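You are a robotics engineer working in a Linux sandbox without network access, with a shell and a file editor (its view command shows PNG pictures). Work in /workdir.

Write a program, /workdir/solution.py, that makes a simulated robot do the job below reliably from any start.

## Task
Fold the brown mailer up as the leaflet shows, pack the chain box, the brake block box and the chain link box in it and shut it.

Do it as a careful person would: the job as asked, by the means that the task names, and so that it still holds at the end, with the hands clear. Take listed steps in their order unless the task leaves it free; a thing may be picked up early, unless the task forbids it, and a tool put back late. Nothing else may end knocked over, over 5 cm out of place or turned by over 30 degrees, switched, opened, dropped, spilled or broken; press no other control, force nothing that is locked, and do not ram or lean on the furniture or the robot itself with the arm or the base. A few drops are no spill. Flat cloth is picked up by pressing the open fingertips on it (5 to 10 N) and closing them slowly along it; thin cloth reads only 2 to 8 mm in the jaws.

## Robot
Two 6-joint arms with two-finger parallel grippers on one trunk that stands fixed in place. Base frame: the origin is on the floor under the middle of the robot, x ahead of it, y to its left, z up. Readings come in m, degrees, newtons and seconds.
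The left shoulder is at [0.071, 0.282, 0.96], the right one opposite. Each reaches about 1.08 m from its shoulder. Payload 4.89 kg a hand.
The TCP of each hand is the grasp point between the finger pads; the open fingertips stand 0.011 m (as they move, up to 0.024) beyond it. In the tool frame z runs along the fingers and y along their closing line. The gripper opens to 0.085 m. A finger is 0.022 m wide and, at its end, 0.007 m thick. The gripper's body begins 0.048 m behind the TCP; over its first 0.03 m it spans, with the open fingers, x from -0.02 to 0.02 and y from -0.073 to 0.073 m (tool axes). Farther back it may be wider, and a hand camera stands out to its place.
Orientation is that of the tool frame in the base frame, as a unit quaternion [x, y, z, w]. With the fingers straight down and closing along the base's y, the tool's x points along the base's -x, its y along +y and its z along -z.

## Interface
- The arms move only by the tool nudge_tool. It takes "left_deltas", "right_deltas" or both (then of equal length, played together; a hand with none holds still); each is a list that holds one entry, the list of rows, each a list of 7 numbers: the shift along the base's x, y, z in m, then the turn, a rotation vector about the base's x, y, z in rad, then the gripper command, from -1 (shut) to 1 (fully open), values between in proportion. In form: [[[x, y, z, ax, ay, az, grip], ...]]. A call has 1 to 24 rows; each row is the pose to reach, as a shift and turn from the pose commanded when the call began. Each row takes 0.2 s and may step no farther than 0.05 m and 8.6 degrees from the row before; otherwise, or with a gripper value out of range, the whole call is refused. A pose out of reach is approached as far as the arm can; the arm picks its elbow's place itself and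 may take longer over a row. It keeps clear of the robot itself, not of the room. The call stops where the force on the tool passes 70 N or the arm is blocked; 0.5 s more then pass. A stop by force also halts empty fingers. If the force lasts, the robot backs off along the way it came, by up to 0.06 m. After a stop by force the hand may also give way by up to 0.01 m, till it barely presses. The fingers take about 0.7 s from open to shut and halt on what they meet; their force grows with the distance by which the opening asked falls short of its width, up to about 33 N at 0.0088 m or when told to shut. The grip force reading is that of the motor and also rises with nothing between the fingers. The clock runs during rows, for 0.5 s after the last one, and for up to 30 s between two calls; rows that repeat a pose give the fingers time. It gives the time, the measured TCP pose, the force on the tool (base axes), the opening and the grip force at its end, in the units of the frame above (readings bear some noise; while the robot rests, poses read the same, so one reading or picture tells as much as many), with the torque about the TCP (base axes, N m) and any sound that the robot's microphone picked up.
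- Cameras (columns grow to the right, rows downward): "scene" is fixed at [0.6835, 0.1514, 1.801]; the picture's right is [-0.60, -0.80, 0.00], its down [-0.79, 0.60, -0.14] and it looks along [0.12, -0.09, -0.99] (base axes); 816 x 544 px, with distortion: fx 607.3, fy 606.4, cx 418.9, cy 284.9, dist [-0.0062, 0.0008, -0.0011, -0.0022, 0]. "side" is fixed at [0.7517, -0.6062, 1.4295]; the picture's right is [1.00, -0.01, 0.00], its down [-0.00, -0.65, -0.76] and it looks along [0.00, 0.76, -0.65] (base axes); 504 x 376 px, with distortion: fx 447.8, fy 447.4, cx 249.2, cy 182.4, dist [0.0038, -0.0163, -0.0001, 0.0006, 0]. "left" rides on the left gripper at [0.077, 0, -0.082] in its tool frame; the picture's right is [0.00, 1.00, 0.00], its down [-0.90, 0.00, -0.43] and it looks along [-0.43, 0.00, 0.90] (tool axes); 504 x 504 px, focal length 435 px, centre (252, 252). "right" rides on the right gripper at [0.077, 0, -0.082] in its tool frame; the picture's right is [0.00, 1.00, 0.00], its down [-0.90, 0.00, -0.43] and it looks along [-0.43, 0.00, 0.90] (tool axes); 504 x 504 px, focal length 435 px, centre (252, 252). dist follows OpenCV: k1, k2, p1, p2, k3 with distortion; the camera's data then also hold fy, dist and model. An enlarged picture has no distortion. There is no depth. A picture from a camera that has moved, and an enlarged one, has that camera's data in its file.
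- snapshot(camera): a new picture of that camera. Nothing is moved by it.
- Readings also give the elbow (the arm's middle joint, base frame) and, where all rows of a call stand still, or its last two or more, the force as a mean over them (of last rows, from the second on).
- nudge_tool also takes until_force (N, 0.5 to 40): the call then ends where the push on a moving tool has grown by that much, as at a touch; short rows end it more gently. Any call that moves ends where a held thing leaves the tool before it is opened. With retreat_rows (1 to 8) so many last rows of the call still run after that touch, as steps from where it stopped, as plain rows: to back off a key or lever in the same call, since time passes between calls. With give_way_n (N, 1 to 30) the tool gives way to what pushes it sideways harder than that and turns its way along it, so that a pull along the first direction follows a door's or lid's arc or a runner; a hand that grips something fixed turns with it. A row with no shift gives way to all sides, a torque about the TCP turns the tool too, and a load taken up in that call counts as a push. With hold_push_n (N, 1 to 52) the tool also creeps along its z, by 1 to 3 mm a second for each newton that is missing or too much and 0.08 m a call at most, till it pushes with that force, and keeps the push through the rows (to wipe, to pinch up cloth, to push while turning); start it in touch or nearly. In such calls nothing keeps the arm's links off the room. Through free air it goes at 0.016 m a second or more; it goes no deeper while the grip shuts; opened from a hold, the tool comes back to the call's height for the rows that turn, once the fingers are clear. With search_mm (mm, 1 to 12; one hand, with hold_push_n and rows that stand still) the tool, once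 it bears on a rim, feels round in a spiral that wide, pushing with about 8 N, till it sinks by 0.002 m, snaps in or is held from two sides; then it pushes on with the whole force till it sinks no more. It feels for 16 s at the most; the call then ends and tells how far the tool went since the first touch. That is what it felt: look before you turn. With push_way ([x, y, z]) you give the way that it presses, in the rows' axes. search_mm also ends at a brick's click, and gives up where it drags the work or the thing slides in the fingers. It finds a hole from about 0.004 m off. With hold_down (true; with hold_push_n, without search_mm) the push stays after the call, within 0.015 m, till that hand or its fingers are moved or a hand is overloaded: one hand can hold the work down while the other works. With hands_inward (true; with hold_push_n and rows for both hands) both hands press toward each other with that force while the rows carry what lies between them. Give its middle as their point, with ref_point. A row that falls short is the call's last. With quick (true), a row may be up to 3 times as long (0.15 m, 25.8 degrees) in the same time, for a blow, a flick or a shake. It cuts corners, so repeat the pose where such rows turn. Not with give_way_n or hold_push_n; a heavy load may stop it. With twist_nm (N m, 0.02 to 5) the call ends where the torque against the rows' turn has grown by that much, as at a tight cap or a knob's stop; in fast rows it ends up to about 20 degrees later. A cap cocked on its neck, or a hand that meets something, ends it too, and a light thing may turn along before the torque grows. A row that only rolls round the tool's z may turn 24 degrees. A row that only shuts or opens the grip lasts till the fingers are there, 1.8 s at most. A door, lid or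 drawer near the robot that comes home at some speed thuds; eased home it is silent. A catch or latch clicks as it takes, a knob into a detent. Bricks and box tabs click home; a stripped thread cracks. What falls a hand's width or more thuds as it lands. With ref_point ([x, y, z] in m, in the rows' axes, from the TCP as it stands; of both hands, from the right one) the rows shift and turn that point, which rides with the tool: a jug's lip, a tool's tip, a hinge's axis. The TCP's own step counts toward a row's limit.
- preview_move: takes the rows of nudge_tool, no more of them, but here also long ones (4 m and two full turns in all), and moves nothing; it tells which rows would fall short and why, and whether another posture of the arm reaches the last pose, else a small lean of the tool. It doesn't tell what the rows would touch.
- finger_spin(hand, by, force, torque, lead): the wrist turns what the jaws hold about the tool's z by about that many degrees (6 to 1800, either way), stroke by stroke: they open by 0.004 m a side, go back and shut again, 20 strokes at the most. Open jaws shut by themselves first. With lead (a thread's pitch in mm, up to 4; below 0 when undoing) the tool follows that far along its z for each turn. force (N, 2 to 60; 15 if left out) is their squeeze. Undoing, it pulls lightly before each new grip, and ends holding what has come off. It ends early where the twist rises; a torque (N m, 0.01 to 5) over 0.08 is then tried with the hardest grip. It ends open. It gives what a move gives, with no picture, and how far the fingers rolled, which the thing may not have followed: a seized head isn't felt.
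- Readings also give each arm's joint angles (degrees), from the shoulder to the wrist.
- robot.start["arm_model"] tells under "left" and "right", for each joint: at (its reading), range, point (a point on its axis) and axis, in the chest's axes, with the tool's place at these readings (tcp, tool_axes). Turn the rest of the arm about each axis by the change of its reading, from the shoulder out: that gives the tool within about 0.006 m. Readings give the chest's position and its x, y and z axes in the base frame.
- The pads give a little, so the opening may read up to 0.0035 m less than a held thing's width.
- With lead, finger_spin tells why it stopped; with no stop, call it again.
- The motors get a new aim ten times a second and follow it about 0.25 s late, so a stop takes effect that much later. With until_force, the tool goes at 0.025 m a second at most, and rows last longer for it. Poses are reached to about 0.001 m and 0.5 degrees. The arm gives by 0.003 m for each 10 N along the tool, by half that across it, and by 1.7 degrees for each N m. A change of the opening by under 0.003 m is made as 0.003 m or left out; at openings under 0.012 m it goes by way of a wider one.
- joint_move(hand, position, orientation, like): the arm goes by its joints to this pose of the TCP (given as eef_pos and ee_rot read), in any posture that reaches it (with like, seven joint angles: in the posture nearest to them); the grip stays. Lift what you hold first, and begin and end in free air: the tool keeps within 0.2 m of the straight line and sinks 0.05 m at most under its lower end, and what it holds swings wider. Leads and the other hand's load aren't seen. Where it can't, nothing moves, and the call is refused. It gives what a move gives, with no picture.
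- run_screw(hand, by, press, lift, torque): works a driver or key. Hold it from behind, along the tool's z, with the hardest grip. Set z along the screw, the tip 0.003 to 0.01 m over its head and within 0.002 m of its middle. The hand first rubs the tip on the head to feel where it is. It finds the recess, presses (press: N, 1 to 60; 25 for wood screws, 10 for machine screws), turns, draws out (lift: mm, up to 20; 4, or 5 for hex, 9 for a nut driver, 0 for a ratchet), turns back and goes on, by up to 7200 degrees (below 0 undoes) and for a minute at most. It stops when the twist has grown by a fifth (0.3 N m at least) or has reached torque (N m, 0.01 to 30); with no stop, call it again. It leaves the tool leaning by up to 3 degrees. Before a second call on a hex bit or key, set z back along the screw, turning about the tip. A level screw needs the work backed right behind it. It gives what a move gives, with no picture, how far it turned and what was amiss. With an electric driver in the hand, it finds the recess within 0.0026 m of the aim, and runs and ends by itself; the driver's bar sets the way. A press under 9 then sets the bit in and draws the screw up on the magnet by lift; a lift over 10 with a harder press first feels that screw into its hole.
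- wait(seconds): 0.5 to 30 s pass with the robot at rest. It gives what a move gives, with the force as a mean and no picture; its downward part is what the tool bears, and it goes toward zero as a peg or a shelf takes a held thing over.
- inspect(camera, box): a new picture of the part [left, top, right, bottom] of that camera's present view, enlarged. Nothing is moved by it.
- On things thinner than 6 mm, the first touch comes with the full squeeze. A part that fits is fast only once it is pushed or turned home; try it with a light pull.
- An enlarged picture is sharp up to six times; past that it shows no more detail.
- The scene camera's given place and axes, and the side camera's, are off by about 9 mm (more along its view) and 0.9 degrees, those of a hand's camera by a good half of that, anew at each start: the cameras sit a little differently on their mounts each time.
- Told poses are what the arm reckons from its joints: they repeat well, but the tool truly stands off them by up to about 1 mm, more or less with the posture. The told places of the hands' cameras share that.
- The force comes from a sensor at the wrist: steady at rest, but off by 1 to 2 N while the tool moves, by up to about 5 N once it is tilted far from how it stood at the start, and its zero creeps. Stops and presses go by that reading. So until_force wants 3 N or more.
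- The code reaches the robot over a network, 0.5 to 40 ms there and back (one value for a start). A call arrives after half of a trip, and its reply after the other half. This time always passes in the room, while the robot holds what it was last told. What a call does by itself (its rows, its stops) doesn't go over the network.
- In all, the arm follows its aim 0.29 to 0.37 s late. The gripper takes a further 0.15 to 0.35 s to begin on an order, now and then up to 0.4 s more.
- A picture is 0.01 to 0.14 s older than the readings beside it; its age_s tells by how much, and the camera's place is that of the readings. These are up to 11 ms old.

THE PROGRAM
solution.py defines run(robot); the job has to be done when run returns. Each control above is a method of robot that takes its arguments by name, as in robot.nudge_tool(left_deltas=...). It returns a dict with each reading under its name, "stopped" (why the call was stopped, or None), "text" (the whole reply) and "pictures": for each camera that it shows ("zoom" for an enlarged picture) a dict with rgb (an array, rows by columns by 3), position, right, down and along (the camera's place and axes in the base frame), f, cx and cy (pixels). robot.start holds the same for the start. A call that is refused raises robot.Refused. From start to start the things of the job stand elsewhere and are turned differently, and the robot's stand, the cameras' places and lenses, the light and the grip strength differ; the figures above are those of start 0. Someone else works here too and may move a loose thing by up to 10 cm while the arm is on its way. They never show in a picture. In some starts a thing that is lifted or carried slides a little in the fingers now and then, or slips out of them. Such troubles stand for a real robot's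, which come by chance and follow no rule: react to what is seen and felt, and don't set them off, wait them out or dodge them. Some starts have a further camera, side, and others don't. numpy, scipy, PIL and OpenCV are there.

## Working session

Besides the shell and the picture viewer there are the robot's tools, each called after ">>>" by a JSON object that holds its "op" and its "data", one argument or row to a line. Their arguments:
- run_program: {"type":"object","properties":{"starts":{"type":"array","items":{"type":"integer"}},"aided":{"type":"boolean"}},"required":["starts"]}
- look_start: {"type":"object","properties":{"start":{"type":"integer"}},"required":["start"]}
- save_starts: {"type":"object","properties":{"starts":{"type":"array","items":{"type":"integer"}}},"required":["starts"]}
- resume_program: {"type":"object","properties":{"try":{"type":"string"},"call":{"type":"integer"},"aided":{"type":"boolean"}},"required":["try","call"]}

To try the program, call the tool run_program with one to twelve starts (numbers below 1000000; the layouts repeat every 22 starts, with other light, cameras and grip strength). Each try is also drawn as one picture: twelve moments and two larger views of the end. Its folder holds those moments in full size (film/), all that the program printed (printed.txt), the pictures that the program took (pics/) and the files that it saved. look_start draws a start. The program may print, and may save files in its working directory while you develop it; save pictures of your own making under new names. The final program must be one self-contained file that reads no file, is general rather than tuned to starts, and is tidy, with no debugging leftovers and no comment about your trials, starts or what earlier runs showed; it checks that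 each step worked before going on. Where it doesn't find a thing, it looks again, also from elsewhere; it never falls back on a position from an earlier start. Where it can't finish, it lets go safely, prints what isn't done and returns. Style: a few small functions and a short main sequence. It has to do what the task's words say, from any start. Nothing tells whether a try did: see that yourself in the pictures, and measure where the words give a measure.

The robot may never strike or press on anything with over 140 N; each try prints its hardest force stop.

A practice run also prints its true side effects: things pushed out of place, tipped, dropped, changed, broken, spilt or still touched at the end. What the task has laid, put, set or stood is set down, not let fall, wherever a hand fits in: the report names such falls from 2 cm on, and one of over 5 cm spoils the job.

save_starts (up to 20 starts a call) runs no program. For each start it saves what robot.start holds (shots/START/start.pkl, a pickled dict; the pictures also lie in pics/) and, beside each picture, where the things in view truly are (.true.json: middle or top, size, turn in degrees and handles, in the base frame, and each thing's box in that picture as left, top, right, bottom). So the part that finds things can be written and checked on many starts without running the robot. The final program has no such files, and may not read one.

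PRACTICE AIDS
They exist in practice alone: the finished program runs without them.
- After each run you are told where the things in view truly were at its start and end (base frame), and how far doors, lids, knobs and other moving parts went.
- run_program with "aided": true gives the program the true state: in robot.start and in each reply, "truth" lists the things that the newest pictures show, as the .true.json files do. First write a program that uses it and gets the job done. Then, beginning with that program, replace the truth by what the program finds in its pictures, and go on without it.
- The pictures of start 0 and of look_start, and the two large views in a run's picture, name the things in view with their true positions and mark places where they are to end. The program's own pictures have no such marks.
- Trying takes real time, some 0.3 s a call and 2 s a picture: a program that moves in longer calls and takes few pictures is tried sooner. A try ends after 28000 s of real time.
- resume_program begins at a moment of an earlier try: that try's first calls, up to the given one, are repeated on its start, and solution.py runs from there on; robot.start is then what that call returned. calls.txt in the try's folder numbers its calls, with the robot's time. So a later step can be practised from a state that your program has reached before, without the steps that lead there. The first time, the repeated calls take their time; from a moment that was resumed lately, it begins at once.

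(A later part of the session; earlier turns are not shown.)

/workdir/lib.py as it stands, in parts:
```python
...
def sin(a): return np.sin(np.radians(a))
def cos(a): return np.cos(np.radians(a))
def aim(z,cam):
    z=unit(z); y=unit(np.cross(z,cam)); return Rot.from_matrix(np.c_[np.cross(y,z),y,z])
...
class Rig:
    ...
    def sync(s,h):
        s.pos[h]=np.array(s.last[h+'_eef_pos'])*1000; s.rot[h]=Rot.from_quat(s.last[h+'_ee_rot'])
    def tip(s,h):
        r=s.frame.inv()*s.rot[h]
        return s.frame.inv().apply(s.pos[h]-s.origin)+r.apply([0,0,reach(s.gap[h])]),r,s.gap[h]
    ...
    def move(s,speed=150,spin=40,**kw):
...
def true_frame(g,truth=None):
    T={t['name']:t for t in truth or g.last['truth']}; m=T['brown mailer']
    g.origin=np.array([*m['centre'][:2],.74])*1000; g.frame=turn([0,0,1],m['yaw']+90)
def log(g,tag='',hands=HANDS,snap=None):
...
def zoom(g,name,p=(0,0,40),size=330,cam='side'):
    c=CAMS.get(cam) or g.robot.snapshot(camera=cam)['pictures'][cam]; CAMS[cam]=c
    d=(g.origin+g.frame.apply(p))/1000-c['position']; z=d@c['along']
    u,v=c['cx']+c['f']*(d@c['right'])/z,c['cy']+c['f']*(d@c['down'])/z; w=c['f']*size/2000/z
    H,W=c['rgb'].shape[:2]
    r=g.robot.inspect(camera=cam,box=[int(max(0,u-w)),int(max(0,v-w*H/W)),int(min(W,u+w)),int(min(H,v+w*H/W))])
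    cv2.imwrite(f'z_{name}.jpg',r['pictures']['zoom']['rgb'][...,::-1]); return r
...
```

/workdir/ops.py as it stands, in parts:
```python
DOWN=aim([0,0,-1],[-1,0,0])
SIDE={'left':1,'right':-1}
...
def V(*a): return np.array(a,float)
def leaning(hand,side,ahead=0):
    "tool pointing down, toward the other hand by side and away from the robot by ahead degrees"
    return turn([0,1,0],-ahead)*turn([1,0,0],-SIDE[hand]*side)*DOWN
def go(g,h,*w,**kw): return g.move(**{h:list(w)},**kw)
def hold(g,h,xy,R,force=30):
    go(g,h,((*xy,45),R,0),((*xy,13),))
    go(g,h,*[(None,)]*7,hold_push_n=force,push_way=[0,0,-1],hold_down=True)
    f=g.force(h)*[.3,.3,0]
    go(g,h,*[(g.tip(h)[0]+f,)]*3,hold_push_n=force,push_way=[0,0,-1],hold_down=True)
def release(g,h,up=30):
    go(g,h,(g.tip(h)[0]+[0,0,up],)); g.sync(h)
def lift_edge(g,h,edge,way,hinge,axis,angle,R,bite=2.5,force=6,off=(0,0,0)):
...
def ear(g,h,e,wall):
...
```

```bash
cd /workdir && ls && cat lib.py && cat ops.py && cat exp.py && cat mk.sh && cat L
```

```text
L
exp.py
lib.py
mk.sh
ops.py
pics
rect.py
runs
shots
solution.py
start0
tmp
truth.py
import numpy as np, cv2, time
from scipy.spatial.transform import Rotation as Rot
HANDS=('left','right')
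def unit(v):
    v=np.array(v,float); return v/np.linalg.norm(v)
def sin(a): return np.sin(np.radians(a))
def cos(a): return np.cos(np.radians(a))
def aim(z,cam):
    z=unit(z); y=unit(np.cross(z,cam)); return Rot.from_matrix(np.c_[np.cross(y,z),y,z])
def turn(axis,deg): return Rot.from_rotvec(unit(axis)*np.radians(deg))
def reach(gap): return np.interp(gap,[0,15,25,40,55,70,85],[24,24.2,24,22.7,20.4,16.7,11])
class Rig:
    def __init__(s,robot):
        s.robot=robot; s.last=robot.start
        s.origin=np.array([0,0,740.]); s.frame=Rot.identity()
        s.pos={};s.rot={};s.gap={}
        for h in HANDS:
            s.sync(h); s.gap[h]=min(85,s.last[h+'_opening']*1000)
            if s.gap[h]<5: s.gap[h]=0
    def sync(s,h):
        s.pos[h]=np.array(s.last[h+'_eef_pos'])*1000; s.rot[h]=Rot.from_quat(s.last[h+'_ee_rot'])
    def tip(s,h):
        r=s.frame.inv()*s.rot[h]
        return s.frame.inv().apply(s.pos[h]-s.origin)+r.apply([0,0,reach(s.gap[h])]),r,s.gap[h]
    def real(s,h):
        r=s.frame.inv()*Rot.from_quat(s.last[h+'_ee_rot'])
        return s.frame.inv().apply(np.array(s.last[h+'_eef_pos'])*1000-s.origin)+r.apply([0,0,reach(s.last[h+'_opening']*1000)])
    def force(s,h): return s.frame.inv().apply(s.last[h+'_ft_force'])
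    def tcp(s,p,r,gap):
        return s.origin+s.frame.apply(np.array(p,float)-r.apply([0,0,reach(gap)])),s.frame*r
    def move(s,speed=150,spin=40,**kw):
        paths={h:kw.pop(h) for h in HANDS if h in kw}
        paths={h:(w if isinstance(w,list) else [w]) for h,w in paths.items()}
        rows={h:[] for h in paths}; cur={h:s.tip(h) for h in paths}
        for i in range(max(map(len,paths.values()))):
            nxt={}
            for h,w in paths.items():
                t=tuple(w[min(i,len(w)-1)])+(None,None)
                nxt[h]=[cur[h][k] if t[k] is None else t[k] for k in range(3)]; nxt[h][0]=np.array(nxt[h][0],float)
            n=int(np.ceil(max(max(np.linalg.norm(nxt[h][0]-cur[h][0])/(speed*.2),np.degrees((nxt[h][1]*cur[h][1].inv()).magnitude())/(spin*.2),1) for h in paths)-1e-6))
            for h in paths:
                (p,r,g),(P,R,G)=cur[h],nxt[h]; w=(R*r.inv()).as_rotvec()
                for t in np.arange(1,n+1)/n:
                    gg=g+(G-g)*t
                    rows[h].append((*s.tcp(p+(P-p)*t,Rot.from_rotvec(w*t)*r,gg),gg))
            cur=nxt
        total=len(next(iter(rows.values())))
        for a in range(0,total,24):
            args={h+'_deltas':[[[*map(float,(p-s.pos[h])/1000),*map(float,(r*s.rot[h].inv()).as_rotvec()),float(np.clip(g/42.5-1,-1,1))] for p,r,g in w[a:a+24]]] for h,w in rows.items()}
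            s.last=s.robot.nudge_tool(**args,**kw)
            for h,w in rows.items(): s.pos[h],s.rot[h],s.gap[h]=w[a:a+24][-1]
            extra=[l for l in s.last['text'].split('\n') if not l.startswith(('left_','right_','chest','time')) and 'joints allow' not in l and 'as much as was asked' not in l]
            if extra: say('   >>',extra)
            if s.last['stopped']:
                for h in rows: s.sync(h)
                return False
        return True
    def jump(s,h,p,r,**kw):
        P,R=s.tcp(p,r,s.gap[h])
        s.last=s.robot.joint_move(hand=h,position=list(P/1000),orientation=list(R.as_quat()),**kw)
        s.pos[h],s.rot[h]=P,R
# ---- dev
np.set_printoptions(precision=1,suppress=True,linewidth=200)
def true_frame(g,truth=None):
    T={t['name']:t for t in truth or g.last['truth']}; m=T['brown mailer']
    g.origin=np.array([*m['centre'][:2],.74])*1000; g.frame=turn([0,0,1],m['yaw']+90)
def log(g,tag='',hands=HANDS,snap=None):
    r=g.robot.snapshot(camera=snap) if snap else g.last
    o=f"{tag} t={g.last['time']:.0f}"
    f=lambda v:','.join(f'{x:.1f}' for x in v)
    for h in HANDS:
        if h in hands and g.real(h)[2]<200: o+=f" {h[0].upper()}({f(g.real(h))}) F({f(g.force(h))}) o{g.last[h+'_opening']*1000:.1f}"
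    for t in r.get('truth',[]):
        if 'now' in t:
            if abs(t['now'])>=.5: o+=' '+''.join(w[0] for w in t['name'].split()[2:])+f"={t['now']:.0f}"
        elif t['name']=='brown mailer': o+=" M%.0f,%.0f,%.0f"%tuple(g.frame.inv().apply(np.array(t['centre'])*1000-g.origin))+f"y{t['yaw']+90:.0f}t{t['tilt']}"
    say(o)
def zoom(g,name,p=(0,0,40),size=330,cam='side'):
    c=CAMS.get(cam) or g.robot.snapshot(camera=cam)['pictures'][cam]; CAMS[cam]=c
    d=(g.origin+g.frame.apply(p))/1000-c['position']; z=d@c['along']
    u,v=c['cx']+c['f']*(d@c['right'])/z,c['cy']+c['f']*(d@c['down'])/z; w=c['f']*size/2000/z
    H,W=c['rgb'].shape[:2]
    r=g.robot.inspect(camera=cam,box=[int(max(0,u-w)),int(max(0,v-w*H/W)),int(min(W,u+w)),int(min(H,v+w*H/W))])
    cv2.imwrite(f'z_{name}.jpg',r['pictures']['zoom']['rgb'][...,::-1]); return r
CAMS={}
def say(*a):
    with open('log.txt','a') as f: print(*a,file=f)
DOWN=aim([0,0,-1],[-1,0,0])
SIDE={'left':1,'right':-1}
OTHER={'left':'right','right':'left'}
def V(*a): return np.array(a,float)
def leaning(hand,side,ahead=0):
    "tool pointing down, toward the other hand by side and away from the robot by ahead degrees"
    return turn([0,1,0],-ahead)*turn([1,0,0],-SIDE[hand]*side)*DOWN
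def go(g,h,*w,**kw): return g.move(**{h:list(w)},**kw)
def hold(g,h,xy,R,force=30):
    go(g,h,((*xy,45),R,0),((*xy,13),))
    go(g,h,*[(None,)]*7,hold_push_n=force,push_way=[0,0,-1],hold_down=True)
    f=g.force(h)*[.3,.3,0]
    go(g,h,*[(g.tip(h)[0]+f,)]*3,hold_push_n=force,push_way=[0,0,-1],hold_down=True)
def release(g,h,up=30):
    go(g,h,(g.tip(h)[0]+[0,0,up],)); g.sync(h)
def lift_edge(g,h,edge,way,hinge,axis,angle,R,bite=2.5,force=6,off=(0,0,0)):
    way=unit([*way,0]); p=V(*edge,0)-way*16+off
    go(g,h,(p+[0,0,40],R,0),(p+[0,0,5],))
    go(g,h,(p-[0,0,4],),until_force=3,speed=10); log(g,'down',h)
    p[2]=g.real(h)[2]+.4
    go(g,h,(p+way*2,))
    go(g,h,*[(None,)]*6,hold_push_n=force,push_way=list(g.frame.apply(way))); log(g,'edge',h); g.sync(h)
    p=g.tip(h)[0]; c=V(*edge,0)-hinge
    return lambda a: (p-c+turn(axis,a).apply(c+way*bite*min(1,a/6)),)
def ear(g,h,e,wall):
    "e=-1 front, +1 back"
    s=SIDE[h]
    P=lambda x,y,z=26:(V(e*x,s*y,z),)
    R=leaning(h,50)
    go(g,h,(P(104,175,40)[0],R,0),P(104,126,20)); log(g,'ear0',h)
    go(g,h,P(70,124,20),P(50,118),P(36,108),P(31,95),speed=80); log(g,'ear1',h)
    go(g,h,P(31,78),P(36,62),P(44,52),speed=60); log(g,'ear2',h)
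    go(g,h,P(36,62),P(31,78),P(31,120),P(31,175,40)); log(g,'ear3',h)
def back_wall(g):
    RH=aim([1,.35,-1.1],[-1,0,0])
    g.move(left=((150,110,80),DOWN,0),right=((-48,-20,80),RH,0))
    hold(g,'right',(-42,0),RH); log(g,'hold'); true_frame(g)
    way=unit([-.94,-.343,0]); R=turn(way,20)*aim([0,0,-1],way)
    arc=lift_edge(g,'left',(225.5,100),way[:2],V(129.6,0,1.5),[0,-1,0],40,R,bite=3,off=[1.3,-3.6,1.3])
    p=g.tip('left')[0]
    go(g,'left',*[arc(a) for a in (1.5,3,5,8,11,14,17,20,23,26,29,32,35)]); log(g,'set','left')
    go(g,'left',(p-way*8+[0,0,30],),(p-way*8+[0,0,5],)); g.sync('left')
    go(g,'left',(p-way*4,R),(p,)); log(g,'rest','left')
    c=V(169,0,8)
    def P(a):
        r=np.interp(a,[0,5,30,60,90,140],[166.5,166,165.5,162,150,146])
        return (p+V(r*cos(a+3)-169,0,max(0,r*sin(a+3)-9*np.interp(a,[60,100],[1,0]))),)
    for A in ((0,0,3,6,10),(15,20,25,30),(40,50,60),(70,80,90),(100,110,120),(130,137)):
        go(g,'left',*[P(a) for a in A]); log(g,f'A{A[-1]}')
    zoom(g,'b',(0,0,80),450)
    go(g,'left',P(120),P(100),P(80),P(62),(P(62)[0]+[0,90,0],)); log(g,'rel',snap='scene')
def front_wall(g):
    release(g,'right')
    g.move(left=[((-50,200,150),DOWN,0),((-150,40,60),)],right=[((-20,-10,50),),((25,-20,50),leaning('right',39))])
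    hold(g,'right',(25,-20),leaning('right',39)); true_frame(g); log(g,'hold')
    def P(a,r=55):
        R=leaning('left',0,np.interp(a,[40,100],[35,0]))
        return (V(-56.5-r*cos(a)-1.5*sin(a),40,1.5+r*sin(a)-1.5*cos(a))+R.apply([11,0,0]),R)
    go(g,'left',P(10,82),P(-9,82),P(-10,70)); log(g,'under')
    go(g,'left',*[P(a,np.interp(a,[0,40],[64,55])) for a in range(0,91,10)]); log(g,'90')
    go(g,'left',*[P(a) for a in (100,110,120,130,138)]); log(g,'138')
    go(g,'left',*[P(a) for a in (120,100,80,60)],P(55,95)); log(g,'rel')
def run(robot):
    g=Rig(robot); true_frame(g); log(g,'start')
    back_wall(g); front_wall(g)
    true_frame(g)
    go(g,'left',((-110,40,95),DOWN),((-50,40,95),),((-50,40,40),))
    for x in (-76,-50,-90,-50):
        go(g,'left',((x,40,45 if x>-85 else 40),),speed=50); log(g,f'in{x}','left')
    go(g,'left',((-50,40,95),),((-135,40,95),),((-135,40,30),))
    for x in (-69,-110,-69,0,-110):
        if x: go(g,'left',((x,40,35),),speed=50)
        else: g.last=robot.wait(seconds=15)
        log(g,f'out{x}','left')
    go(g,'left',((-110,180,110),))
    ear(g,'left',-1,69); ear(g,'left',1,66)
    zoom(g,'c',(0,0,60),400)
cat lib.py ops.py ${1:-exp.py} > solution.py
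#!/bin/sh
# show log(s) of the last N runs
for d in $(ls -d /workdir/runs/* | sort -V | tail -${1:-1}); do echo "== $d"; cat $d/log.txt; done
```

```bash
cd /workdir && ls runs && cat runs/014_start12/calls.txt | cut -c1-150 && cat truth.py rect.py
```

```text
003_start0
004_start0
005_start12
006_start12
007_start12
008_start12
009_start12
010_start12
011_start12
012_start12
013_start12
014_start12
1 3.1 s nudge_tool
2 5.0 s nudge_tool
3 6.6 s nudge_tool
4 8.2 s nudge_tool
5 9.1 s nudge_tool
6 13.4 s nudge_tool
7 14.9 s nudge_tool
8 17.0 s nudge_tool
9 18.3 s nudge_tool
10 20.4 s nudge_tool
11 22.1 s nudge_tool
12 23.0 s nudge_tool
13 24.9 s nudge_tool
14 28.2 s nudge_tool
15 30.5 s nudge_tool
16 31.6 s nudge_tool
17 33.3 s nudge_tool
18 34.8 s nudge_tool
19 36.1 s nudge_tool
20 37.4 s nudge_tool
21 38.7 s nudge_tool
22 39.8 s nudge_tool
23 39.9 s snapshot
24 39.9 s inspect
25 42.8 s nudge_tool
26 42.9 s snapshot
27 43.8 s nudge_tool
28 48.2 s nudge_tool
29 49.5 s nudge_tool
30 51.6 s nudge_tool
31 53.0 s nudge_tool
32 56.0 s nudge_tool
33 58.7 s nudge_tool
34 60.4 s nudge_tool
35 62.7 s nudge_tool
36 65.0 s nudge_tool
37 66.3 s nudge_tool
38 67.7 s nudge_tool
39 69.4 s nudge_tool
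40 71.1 s nudge_tool
41 73.4 s nudge_tool
42 75.5 s nudge_tool
43 77.2 s nudge_tool
44 78.9 s nudge_tool
45 94.4 s wait
46 96.2 s nudge_tool
47 98.1 s nudge_tool
48 100.6 s nudge_tool
49 102.9 s nudge_tool
50 104.8 s nudge_tool
51 106.7 s nudge_tool
52 108.8 s nudge_tool
53 111.1 s nudge_tool
54 113.0 s nudge_tool
55 114.9 s nudge_tool
56 115.0 s inspect
import json,glob,pickle
def things(s):
    d={}
    for f in sorted(glob.glob(f'shots/{s}/pics/*.true.json')):
        for t in json.load(open(f))['things']:
            t.pop('box',None); d[t['name']]=t
    return d
def start(s): return pickle.load(open(f'shots/{s}/start.pkl','rb'))
import numpy as np, cv2, json
def load(f):
    c=json.load(open(f.replace('.png','.json'))); c['bgr']=cv2.imread(f); return c
def proj(c,P):
    d=P-np.array(c['position']); z=d@np.array(c['along'])
    return np.stack([c['cx']+c['f']*(d@np.array(c['right']))/z, c['cy']+c.get('fy',c['f'])*(d@np.array(c['down']))/z],-1)
def rect(c,o,a,b,ar,br,s,grid=10):
    u=np.arange(ar[0],ar[1],1/s); v=np.arange(br[0],br[1],1/s)
    P=np.array(o)+u[None,:,None]*np.array(a)/1000+v[:,None,None]*np.array(b)/1000
    q=proj(c,P).astype(np.float32)
    im=cv2.remap(c['bgr'],q[...,0]-.5,q[...,1]-.5,cv2.INTER_LINEAR)
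    im=(255*(im/255.)**0.6).astype(np.uint8)
    ov=im.copy()
    for x in range(int(np.ceil(ar[0]/grid))*grid,int(ar[1]),grid):
        X=int((x-ar[0])*s); cv2.line(ov,(X,0),(X,9999),(255,255,0),1); 
    for y in range(int(np.ceil(br[0]/grid))*grid,int(br[1]),grid):
        Y=int((y-br[0])*s); cv2.line(ov,(0,Y),(9999,Y),(255,255,0),1)
    im=cv2.addWeighted(im,.75,ov,.25,0)
    for x in range(int(np.ceil(ar[0]/grid))*grid,int(ar[1]),grid):
        if x%(2*grid)==0: cv2.putText(im,str(x),(int((x-ar[0])*s),12),0,.4,(0,0,255),1)
    for y in range(int(np.ceil(br[0]/grid))*grid,int(br[1]),grid):
        if y%(2*grid)==0: cv2.putText(im,str(y),(0,int((y-br[0])*s)),0,.4,(0,0,255),1)
    return im
```

View /workdir/runs/014_start12/z_c.jpg

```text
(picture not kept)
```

View /workdir/start0/pics/000_scene.png

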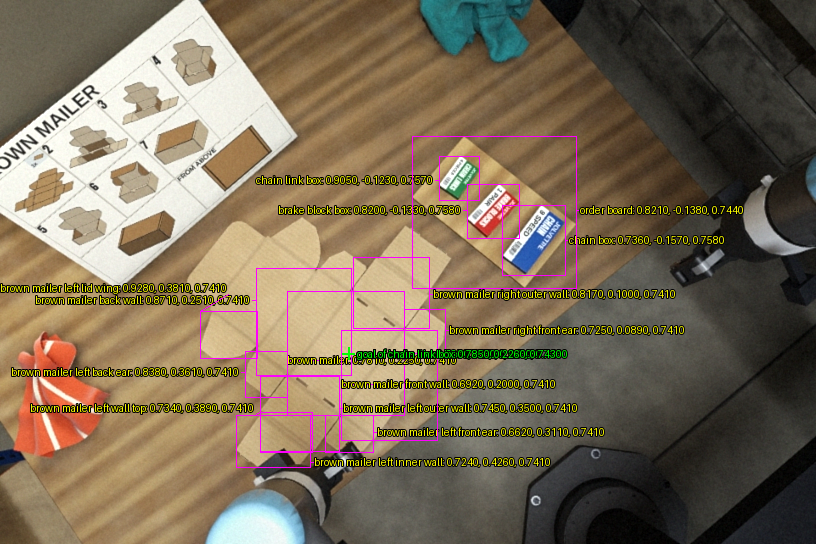

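```bash
cd /workdir && ./L 1; ls tmp runs/014_start12 pics | head -80
```

```text
== /workdir/runs/014_start12
start t=9 L(-6.3,-0.1,25.2) F(-0.4,0.4,-0.6) o85.3 M0,0,2y-1t0
hold t=18 L(149.5,110.1,81.2) F(-0.2,-0.0,-0.2) o0.0 R(-41.8,0.1,9.8) F(-1.3,-0.2,29.1) o0.0 M0,0,1y-1t0
down t=22 L(241.4,101.9,1.6) F(1.0,0.2,0.6) o0.0 M0,0,1y-1t0
edge t=25 L(238.3,100.7,2.7) F(7.7,1.6,-0.9) o0.0 M0,0,2y-1t0
set t=28 L(220.6,101.4,58.4) F(9.4,4.6,2.3) o0.0 M0,0,1y-1t0 llw=11 l=31 bw=2
rest t=32 L(238.2,101.5,2.3) F(0.4,0.3,-0.9) o0.0 M0,0,2y-1t0 llw=1 l=7
A10 t=33 L(231.7,101.5,30.3) F(2.8,-0.1,-1.4) o0.0 R(-42.1,0.1,9.8) F(-1.5,-0.5,28.8) o0.0 M0,0,2y-1t0 llw=2 l=16 bw=4
A30 t=35 L(208.6,101.4,83.9) F(2.3,0.6,-1.2) o0.0 R(-42.2,0.1,10.1) F(-2.5,-0.9,30.3) o0.0 M0,0,4y-1t3 fw=3 llw=6 l=26 row=0 low=0 bw=14
A60 t=36 L(142.9,101.2,137.4) F(2.6,-0.3,-0.7) o0.0 R(-42.1,0.1,9.8) F(-1.3,-0.6,29.0) o0.0 M0,0,2y-1t0 fw=1 llw=8 l=30 row=0 bw=46 low=0
A90 t=37 L(61.9,101.0,150.2) F(1.0,0.3,0.4) o0.0 R(-42.1,0.1,9.8) F(-0.9,-0.4,29.6) o0.0 M0,0,2y-1t0 fw=1 llw=6 l=26 bw=79 row=0 low=0
A120 t=39 L(-11.1,100.9,126.3) F(1.9,-0.1,-0.7) o0.0 R(-42.1,0.1,9.8) F(-0.6,-0.3,29.5) o0.0 M0,0,2y-1t0 llw=5 fw=1 l=22 bw=111 row=0 low=0
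A137 t=40 L(-41.9,101.1,98.3) F(3.0,0.3,5.0) o0.0 R(-42.3,0.2,9.9) F(-1.8,-0.4,29.0) o0.0 M0,0,1y-1t0 llw=26 fw=1 l=12 bw=130 tf=-7
rel t=43 L(137.6,191.3,140.5) F(0.0,0.0,-0.8) o0.0 R(-42.2,0.2,9.8) F(-1.1,-1.5,29.4) o0.0 M0,0,1y-1t0 fw=1 llw=10 bw=59
hold t=53 L(-150.1,41.8,60.2) F(-0.1,0.2,-0.1) o0.0 R(24.9,-18.7,5.1) F(0.3,0.8,29.9) o0.0 M0,0,1y-1t0 bw=59 fw=1 l=13
under t=56 L(-133.8,41.0,-19.6) F(-1.9,0.4,-2.7) o0.0 R(24.9,-18.7,5.1) F(0.1,1.2,29.9) o0.0 M0,0,1y-1t0 bw=59 fw=1 l=13
90 t=59 L(-70.0,40.7,53.9) F(-4.2,0.0,-2.5) o0.0 R(25.8,-19.1,5.1) F(1.4,1.0,29.6) o0.0 M1,1,1y-1t0 fw=88 bw=58 l=12
138 t=60 L(-29.0,40.5,39.4) F(-6.0,-0.7,1.8) o0.0 R(25.7,-19.0,5.1) F(2.2,1.1,29.1) o0.0 M1,1,1y-1t0 fw=136 bw=58 lfe=-2 rfe=-2 l=12
rel t=63 L(-121.9,40.5,72.7) F(-1.6,0.4,-2.4) o0.0 R(25.7,-19.1,5.1) F(1.9,0.4,29.5) o0.0 M1,1,1y-1t0 bw=58 fw=68 lfe=-1 rfe=-1 l=12
in-76 t=66 L(-75.6,40.6,44.4) F(0.7,-0.3,-0.6) o0.0 M0,0,1y-1t0 fw=54 bw=58 lfe=-1 rfe=-1 l=12
in-50 t=68 L(-49.5,40.2,43.9) F(-0.4,0.1,-0.5) o0.0 M0,0,1y-1t0 fw=53 bw=58 lfe=-1 rfe=-1 l=12
in-90 t=69 L(-89.2,40.8,39.0) F(0.9,0.2,-0.2) o0.0 M0,0,1y-1t0 fw=39 bw=58 lfe=-1 l=12 rfe=-1
in-50 t=71 L(-50.1,40.7,43.9) F(-0.1,0.1,-0.1) o0.0 M0,0,1y-1t0 bw=58 fw=52 lfe=-1 rfe=-1 l=12
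out-69 t=76 L(-68.9,40.7,35.9) F(-2.8,1.7,4.7) o0.0 M0,0,1y-1t0 fw=90 bw=58 lfe=-1 rfe=-1 l=12
out-110 t=77 L(-109.6,40.3,34.1) F(-0.2,0.3,-0.3) o0.0 M0,-1,1y-1t0 fw=68 bw=58 lfe=-1 rfe=-1 l=12
out-69 t=79 L(-68.9,40.6,35.8) F(-2.7,1.1,4.3) o0.0 M0,-1,1y-1t0 fw=90 bw=58 lfe=-1 rfe=-1 l=12
out0 t=94 L(-68.9,40.6,35.8) F(-2.7,0.7,3.9) o0.0 M0,-1,1y-1t0 fw=90 bw=58 lfe=-1 rfe=-1 l=12
out-110 t=96 L(-109.8,40.4,33.9) F(-0.0,0.6,-0.4) o0.0 M0,-1,1y-1t0 fw=68 bw=58 lfe=-1 rfe=-1 l=12
ear0 t=101 L(-103.7,126.6,19.3) F(2.1,1.0,0.7) o0.0 M0,-1,1y-1t0 lfe=-1 bw=58 fw=68 rfe=-1 l=12
ear1 t=103 L(-30.8,95.9,25.4) F(1.3,1.7,0.9) o0.0 M0,-1,1y-1t0 lfe=87 bw=58 fw=79 rfe=-1 l=12
ear2 t=105 L(-43.5,52.9,25.1) F(2.8,1.2,1.1) o0.0 M0,-1,1y-1t0 lfe=162 bw=58 fw=59 rfe=-1 l=12
ear3 t=107 L(-31.3,176.1,39.4) F(1.7,0.6,0.0) o0.0 M0,-1,1y-1t0 bw=58 lfe=83 fw=59 rfe=-1 l=12
ear0 t=109 L(103.8,126.0,19.2) F(1.6,1.2,0.3) o0.0 M0,-1,1y-1t0 bw=58 llw=10 fw=59 rfe=-1 l=12
ear1 t=111 L(31.2,95.9,25.0) F(2.6,1.7,0.0) o0.0 M0,-1,1y-1t0 lbe=87 bw=72 lfe=83 llw=10 fw=59 l=12
ear2 t=113 L(43.7,52.9,25.1) F(1.2,1.3,0.6) o0.0 M0,-1,1y-1t0 lbe=159 bw=49 lfe=83 fw=59 llw=10 rfe=-1 l=12
ear3 t=115 L(31.4,175.8,39.1) F(2.0,0.3,0.0) o0.0 M0,-1,1y-1t0 bw=49 lbe=81 fw=59 rfe=-1 lfe=83 l=12
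pics:

runs/014_start12:
calls.txt
film
film.png
log.txt
pics
printed.txt
solution.py
z_b.jpg
z_c.jpg

tmp:
a.jpg
a.png
b.jpg
m0.jpg
m1.jpg
```

```bash
cd /workdir && cat >> ops.py <<'E'
def side_lift(g,h):
    s=SIDE[h]; way=V(0,-s,0); R=aim([0,0,-1],way)
    go(g,h,((0,s*258,90),R,0))
    arc=lift_edge(g,h,(0,s*242),way[:2],V(0,s*169.7,1.5),[s,0,0],40,R,bite=2.5,force=5)
    for A in ((1.5,3,5,8,12),(16,20,25,30),(36,42,48,54),(60,68,76)):
        go(g,h,*[arc(a) for a in A]); log(g,f'S{A[-1]}',h)
    go(g,h,(g.tip(h)[0]+[0,s*70,10],)); g.sync(h); log(g,'rel',h)
def side_roll(g,h,gap=62):
    s=SIDE[h]
    def P(y,z,lean=0,gap=gap):
        R=leaning(h,lean)
        return (V(0,s*y,z)+R.apply([0,s*(gap/2+3),0]),R,gap)
    def C(t,f,r=55):
        a=t+f
        return P(93.3+73*cos(t)+6.8*cos(t+f/2)+r*cos(a)+4*sin(a),1.5+73*sin(t)+6.8*sin(t+f/2)+r*sin(a)-2*cos(a),np.interp(a,[60,140],[45,0]))
    go(g,h,P(262,50,45),P(258,8,45),P(240,10,45)); log(g,'r0',h)
    for A in (((3,27),(10,33)),((20,38),(30,42)),((45,48),(60,52)),((75,56),(90,60))):
        go(g,h,*[C(*a) for a in A],speed=80); log(g,f'r{A[-1]}',h)
    zoom(g,h+'1',(0,s*80,60),330)
    for y,z in ((37,90),(36,75),(37,60),(40,45),(44,30)):
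        go(g,h,P(y,z),speed=60); log(g,f'd{z}',h)
    zoom(g,h+'2',(0,s*80,60),330)
    for G in (45,30,20,14,9):
        go(g,h,((0,s*min(90,97-G/2),22),DOWN,G),(None,),speed=40); log(g,f'g{G}',h)
    zoom(g,h+'3',(0,s*80,60),330)
E
cat > exp.py <<'E'
def run(robot):
    g=Rig(robot); g.last=robot.wait(seconds=.5); true_frame(g); log(g,'start')
    release(g,'right')
    g.move(right=[((0,-60,110),),((0,-190,110),leaning('right',50))],left=[((0,175,110),),((0,40,110),leaning('left',39))])
    hold(g,'left',(0,15),leaning('left',39)); true_frame(g); log(g,'hold')
    ear(g,'right',-1,69); ear(g,'right',1,66)
    side_lift(g,'right'); side_roll(g,'right')
E
sh mk.sh
```

```text
(no output)
```

>>> {"op": "resume_program", "data": {
  "try": "014_start12",
  "call": 55,
  "aided": true
}}

```text
start 12: the program ran to its end; ended at 185 s after 43 calls; force stops 2, the hardest at 90 N; side effects: mailer is still touched; picture: runs/015_start12/film.png
truly, at the start (base frame, m): brown mailer middle [0.752, 0.211, 0.741], turned -90.0 degrees; chain box middle [0.687, -0.18, 0.758], turned 104.0 degrees; brown mailer inside top [0.756, 0.211, 0.743], turned -90.0 degrees; brake block box middle [0.772, -0.157, 0.758], turned 99.0 degrees; chain link box middle [0.857, -0.148, 0.757], turned 106.0 degrees; brown mailer left front ear middle [0.661, 0.326, 0.741], turned to -0.0 degrees (shut 90.0, open 0.0); brown mailer front wall middle [0.66, 0.211, 0.741], turned to 0.0 degrees (shut 90.0, open 0.0); brown mailer left outer wall middle [0.752, 0.341, 0.741], turned to -0.0 degrees (shut 90.0, open 0.0); brown mailer left wall top middle [0.752, 0.381, 0.741], turned to 0.0 degrees (shut 90.0, open 0.0); order board middle [0.773, -0.162,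 0.744], turned 102.0 degrees; brown mailer left inner wall middle [0.752, 0.42, 0.741], turned to 0.0 degrees (shut 90.0, open 0.0); brown mailer right front ear middle [0.661, 0.096, 0.741], turned to -0.0 degrees (shut 90.0, open 0.0); brown mailer left back ear middle [0.844, 0.327, 0.741], turned to 0.0 degrees (shut 90.0, open 0.0); brown mailer back wall middle [0.846, 0.212, 0.741], turned to -0.0 degrees (shut 90.0, open 0.0); brown mailer right outer wall middle [0.753, 0.081, 0.741], turned to -0.0 degrees (shut 90.0, open 0.0); brown mailer right inner wall middle [0.753, 0.002, 0.741], turned to 0.0 degrees (shut 90.0, open 0.0)
truly, at the end (base frame, m): brown mailer middle [0.708, 0.211, 0.741], turned -91.0 degrees; chain box middle [0.697, -0.181, 0.758], turned 104.0 degrees; brown mailer inside top [0.712, 0.21, 0.743], turned -91.0 degrees; brake block box middle [0.776, -0.151, 0.758], turned 100.0 degrees; chain link box middle [0.861, -0.14, 0.757], turned 107.0 degrees; brown mailer right front ear middle [0.652, 0.119, 0.785], turned to 83.0 degrees (shut 90.0, open 0.0); brown mailer right outer wall middle [0.705, 0.081, 0.742], turned to 0.0 degrees (shut 90.0, open 0.0); brown mailer right back ear middle [0.767, 0.115, 0.784], turned to 80.4 degrees (shut 90.0, open 0.0); brown mailer front wall middle [0.632, 0.212, 0.772], turned to 58.2 degrees (shut 90.0, open 0.0); brown mailer back wall middle [0.788, 0.209, 0.769], turned to 49.1 degrees (shut 90.0, open 0.0); brown mailer left front ear middle [0.656, 0.305, 0.785], turned to 82.7 degrees (shut 90.0, open 0.0); brown mailer right wall top middle [0.704, 0.041, 0.742], turned to -0.3 degrees (shut 90.0, open 0.0); brown mailer left back ear middle [0.77, 0.303, 0.784], turned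 to 80.8 degrees (shut 90.0, open 0.0); brown mailer left outer wall middle [0.71, 0.341, 0.742], turned to 0.0 degrees (shut 90.0, open 0.0); brown mailer right inner wall middle [0.704, 0.006, 0.76], turned to 30.4 degrees (shut 90.0, open 0.0); brown mailer left wall top middle [0.711, 0.38, 0.742], turned to -0.0 degrees (shut 90.0, open 0.0)
truly, parts that move: brown mailer left front ear turns from 90 (shut) to 0 (open) degrees: -0 at the start, -2.4 to 162.3 on the way, 82.7 at the end; brown mailer front wall turns from 90 (shut) to 0 (open) degrees: 0 at the start, 0 to 136.2 on the way, 58.2 at the end; brown mailer left outer wall turns from 90 (shut) to 0 (open) degrees: -0 at the start, -0 to 0.5 on the way, 0 at the end; brown mailer left wall top turns from 90 (shut) to 0 (open) degrees: 0 at the start, 0 to 0 on the way, -0 at the end; brown mailer left inner wall turns from 90 (shut) to 0 (open) degrees: 0 at the start, 0 to 0 on the way, -0 at the end; brown mailer right front ear turns from 90 (shut) to 0 (open) degrees: -0 at the start, -2.4 to 162.1 on the way, 83 at the end; brown mailer left back ear turns from 90 (shut) to 0 (open) degrees: 0 at the start, 0 to 158.7 on the way, 80.8 at the end; brown mailer back wall turns from 90 (shut) to 0 (open) degrees: -0 at the start, -0 to 129.6 on the way, 49.1 at the end
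```

```bash
cd /workdir && ./L
```

```text
== /workdir/runs/015_start12
start t=116 L(31.3,176.1,39.2) F(2.1,0.3,0.3) o0.0 R(24.4,-19.1,5.0) F(0.1,-0.6,29.8) o0.0 M0,0,1y-1t0 bw=49 lbe=81 fw=59 rfe=-1 lfe=83 l=12
hold t=126 L(1.9,14.7,5.3) F(0.3,-0.1,27.6) o0.0 R(1.7,-189.9,110.7) F(-0.9,0.7,-1.1) o0.0 M0,0,1y-1t0 fw=59 bw=49 lfe=83 lbe=81 rfe=-1 l=12
ear0 t=128 R(-104.1,-125.9,20.8) F(-0.9,0.1,-1.1) o0.0 M0,0,1y-1t0 rfe=-1 fw=59 bw=49 lfe=83 lbe=81 l=12
ear1 t=132 R(-31.4,-95.0,26.3) F(-0.8,-0.6,-1.4) o0.0 M0,0,1y-1t0 rfe=89 fw=68 lfe=83 bw=49 lbe=81
ear2 t=134 R(-43.6,-51.6,26.4) F(0.5,-0.1,-1.1) o0.0 M0,0,1y-1t0 rfe=162 fw=58 bw=49 lfe=83 lbe=81
ear3 t=136 R(-31.1,-174.2,40.3) F(-0.5,0.9,-1.7) o0.0 M0,0,1y-1t0 fw=58 bw=49 lfe=83 lbe=81 rfe=83
ear0 t=138 R(104.1,-125.3,20.7) F(-0.9,0.6,-1.1) o0.0 M0,0,1y-1t0 rbe=1 fw=58 bw=49 lfe=83 lbe=81 rfe=83
ear1 t=140 R(31.2,-94.4,26.2) F(-0.1,-1.3,-1.5) o0.0 M0,0,1y-1t0 rbe=90 bw=62 fw=58 lbe=81 lfe=83 rfe=83
ear2 t=142 R(43.7,-51.0,26.3) F(-1.4,-0.4,-0.9) o0.0 M0,0,1y-1t0 rbe=159 bw=49 fw=58 lfe=83 lbe=81 rfe=83 l=12
ear3 t=144 R(31.3,-173.9,40.1) F(-1.3,1.0,-1.3) o0.0 M0,0,1y-1t0 fw=58 bw=49 lfe=83 lbe=81 rbe=80 rfe=83
down t=151 R(0.0,-257.3,-0.2) F(0.9,0.8,1.5) o0.0 M0,0,1y-1t0 fw=58 bw=49 lfe=83 lbe=81 rfe=83 rbe=80
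edge t=153 R(0.3,-254.6,0.3) F(-0.3,-4.5,0.5) o0.0 M0,0,1y-1t0 fw=58 bw=49 lfe=83 lbe=81 rfe=83 rbe=80
S12 t=155 R(0.5,-253.0,15.1) F(-2.7,-12.0,1.6) o0.0 M1,0,1y-1t0 riw=6 fw=58 bw=49 lfe=83 lbe=81 rwt=6 rfe=83 rbe=80
S30 t=157 R(0.8,-245.4,37.0) F(-2.2,-9.8,2.9) o0.0 M1,0,1y-1t0 riw=16 fw=58 bw=49 lfe=83 lbe=81 rwt=14 rfe=83 rbe=80
S54 t=158 R(0.7,-224.4,60.3) F(0.2,-6.0,5.1) o0.0 M1,0,1y-1t0 riw=44 fw=58 bw=49 lfe=83 lbe=81 rwt=12 rfe=83 rbe=80
S76 t=159 R(0.9,-199.1,72.0) F(0.2,-2.5,4.3) o0.0 M1,0,1y-1t0 riw=67 fw=58 bw=49 lfe=83 lbe=81 rwt=11 rfe=83 rbe=80
rel t=161 R(0.7,-268.8,79.0) F(-0.5,0.2,-0.1) o0.0 M1,0,1y-1t0 fw=58 bw=49 lfe=83 lbe=81 riw=30 rfe=83 rbe=80 l=12
   >> ['stops so far: 1, the hardest at 90 N', 'stopped in row 16 (right hand): the force on the tool passed its limit at 90 N (the readings are from after the stop); the commanded pose is now the measured one']
r0 t=164 R(0.9,-280.9,34.2) F(-5.1,7.0,8.1) o60.5 M2,0,1y-1t0 fw=58 bw=49 lfe=83 lbe=81 riw=30 rfe=83 rbe=80
   >> ['stops so far: 2, the hardest at 90 N', 'stopped in row 5 (right hand): the force on the tool passed its limit at 72 N (the readings are from after the stop); the commanded pose is now the measured one']
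r(10, 33) t=166 R(3.2,-267.6,32.8) F(-1.5,0.2,3.8) o68.0 M3,1,1y-1t0 riw=30 fw=58 bw=49 lfe=83 lbe=81 rfe=83 rbe=80
   >> ['stops so far: 2, the hardest at 90 N']
r(30, 42) t=168 R(0.6,-211.2,74.2) F(-0.9,0.1,-1.1) o62.3 M3,1,1y-1t0 riw=30 fw=58 bw=49 lfe=83 lbe=81 rfe=83 rbe=80
   >> ['stops so far: 2, the hardest at 90 N']
r(60, 52) t=170 R(0.1,-148.9,113.7) F(-0.6,-0.2,-0.8) o62.3 M3,1,1y-1t0 fw=58 bw=49 lfe=83 lbe=81 rfe=83 riw=30 rbe=80
   >> ['stops so far: 2, the hardest at 90 N']
r(90, 60) t=172 R(0.2,-81.1,109.6) F(-0.1,-0.5,0.4) o62.3 M3,1,1y-1t0 fw=58 bw=49 lfe=83 lbe=81 rfe=83 rbe=80
   >> ['stops so far: 2, the hardest at 90 N']
d90 t=174 R(0.1,-74.2,90.6) F(-0.8,-0.3,0.7) o62.3 M3,1,1y-1t0 fw=58 rfe=83 bw=49 lfe=83 lbe=81 rbe=80
   >> ['stops so far: 2, the hardest at 90 N']
d75 t=175 R(0.4,-73.1,75.6) F(-0.1,-0.1,0.3) o62.3 M3,1,1y-1t0 rfe=83 rbe=80 fw=58 bw=49 lfe=83 lbe=81
   >> ['stops so far: 2, the hardest at 90 N']
d60 t=176 R(0.5,-74.6,60.7) F(-0.2,-0.2,0.3) o62.3 M3,1,1y-1t0 rfe=83 rbe=80 fw=58 bw=49 lfe=83 lbe=81
   >> ['stops so far: 2, the hardest at 90 N']
d45 t=177 R(0.1,-77.4,45.3) F(-0.1,0.2,-0.3) o62.3 M3,1,1y-1t0 rfe=83 rbe=80 fw=58 bw=49 lfe=83 lbe=81 riw=30
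   >> ['stops so far: 2, the hardest at 90 N']
d30 t=178 R(0.2,-81.3,30.5) F(-0.5,-0.2,0.1) o62.3 M3,1,1y-1t0 rfe=83 rbe=80 fw=58 bw=49 lfe=83 lbe=81 riw=30
   >> ['stops so far: 2, the hardest at 90 N']
g45 t=179 R(-0.2,-77.4,22.4) F(-0.5,-0.1,0.0) o45.4 M3,1,1y-1t0 rfe=83 rbe=80 fw=58 bw=49 lfe=83 lbe=81 riw=30
   >> ['stops so far: 2, the hardest at 90 N']
g30 t=181 R(-0.1,-85.0,22.4) F(-0.1,0.3,-0.4) o29.9 M3,1,1y-1t0 rfe=83 rbe=80 fw=58 bw=49 lfe=83 lbe=81 riw=30
   >> ['stops so far: 2, the hardest at 90 N']
g20 t=182 R(0.1,-90.2,22.8) F(-0.5,0.5,-0.3) o20.2 M3,1,1y-1t0 rfe=83 rbe=80 fw=58 bw=49 lfe=83 lbe=81 riw=30
   >> ['stops so far: 2, the hardest at 90 N']
g14 t=183 R(0.2,-93.2,23.1) F(-0.6,0.4,0.0) o14.0 M3,1,1y-1t0 rfe=83 rbe=80 fw=58 bw=49 lfe=83 lbe=81 riw=30
   >> ['stops so far: 2, the hardest at 90 N']
g9 t=185 R(0.1,-93.3,22.0) F(-0.8,0.3,-0.3) o8.3 M3,1,1y-1t0 rfe=83 rbe=80 fw=58 bw=49 lfe=83 lbe=81 riw=30
```

```bash
cd /workdir && sed -n '74,84p' runs/015_start12/calls.txt && python - <<'E'
s=open('ops.py').read()
s=s[:s.index('def side_roll')]+'''def side_roll(g,h,gap=62):
    s=SIDE[h]
    def P(y,z,lean=10,gap=gap):
        R=leaning(h,lean)
        return (V(0,s*y,z)+R.apply([0,s*(gap/2+3),0]),R,gap)
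    def C(t,f,gap,r=55):
        a=t+f
        return P(93.3+73*cos(t)+6.8*cos(t+f/2)+r*cos(a)+6*sin(a),1.5+73*sin(t)+6.8*sin(t+f/2)+r*sin(a)-2*cos(a),np.interp(a,[60,140],[40,10]),gap)
    go(g,h,P(255,70,40,0),P(250,14,40,0),P(232,14,40,0)); log(g,'r0',h)
    for A in (((3,27,0),(10,33,0)),((20,38,0),(30,42,0)),((45,48,0),(45,48,gap),(60,52,gap)),((75,56,gap),(90,60,gap))):
        go(g,h,*[C(*a) for a in A],speed=80); log(g,f'r{A[-1]}',h)
    zoom(g,h+'1',(0,s*80,60),330)
    for y,z in ((37,90),(36,75),(37,60),(40,45),(44,35)):
        go(g,h,P(y,z),speed=60); log(g,f'd{z}',h)
    zoom(g,h+'2',(0,s*80,60),330)
    for G in (45,30,20,14,9):
        go(g,h,((0,s*min(90,97-G/2),22),DOWN,G),(None,),speed=40); log(g,f'g{G}',h)
    zoom(g,h+'3',(0,s*80,60),330)
'''
open('ops.py','w').write(s)
s=open('lib.py').read()
s=s.replace("'chest','time')","'chest','time','stops so')")
open('lib.py','w').write(s)
E
cat > exp.py <<'E'
def run(robot):
    g=Rig(robot); g.last=robot.wait(seconds=.5); true_frame(g); log(g,'start')
    side_roll(g,'right')
E
sh mk.sh
```

```text
74 153.4 s nudge_tool
75 155.1 s nudge_tool
76 156.6 s nudge_tool
77 158.1 s nudge_tool
78 159.4 s nudge_tool
79 160.7 s nudge_tool
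80 164.4 s nudge_tool
81 165.8 s nudge_tool
82 167.6 s nudge_tool
83 169.5 s nudge_tool
84 172.3 s nudge_tool
```

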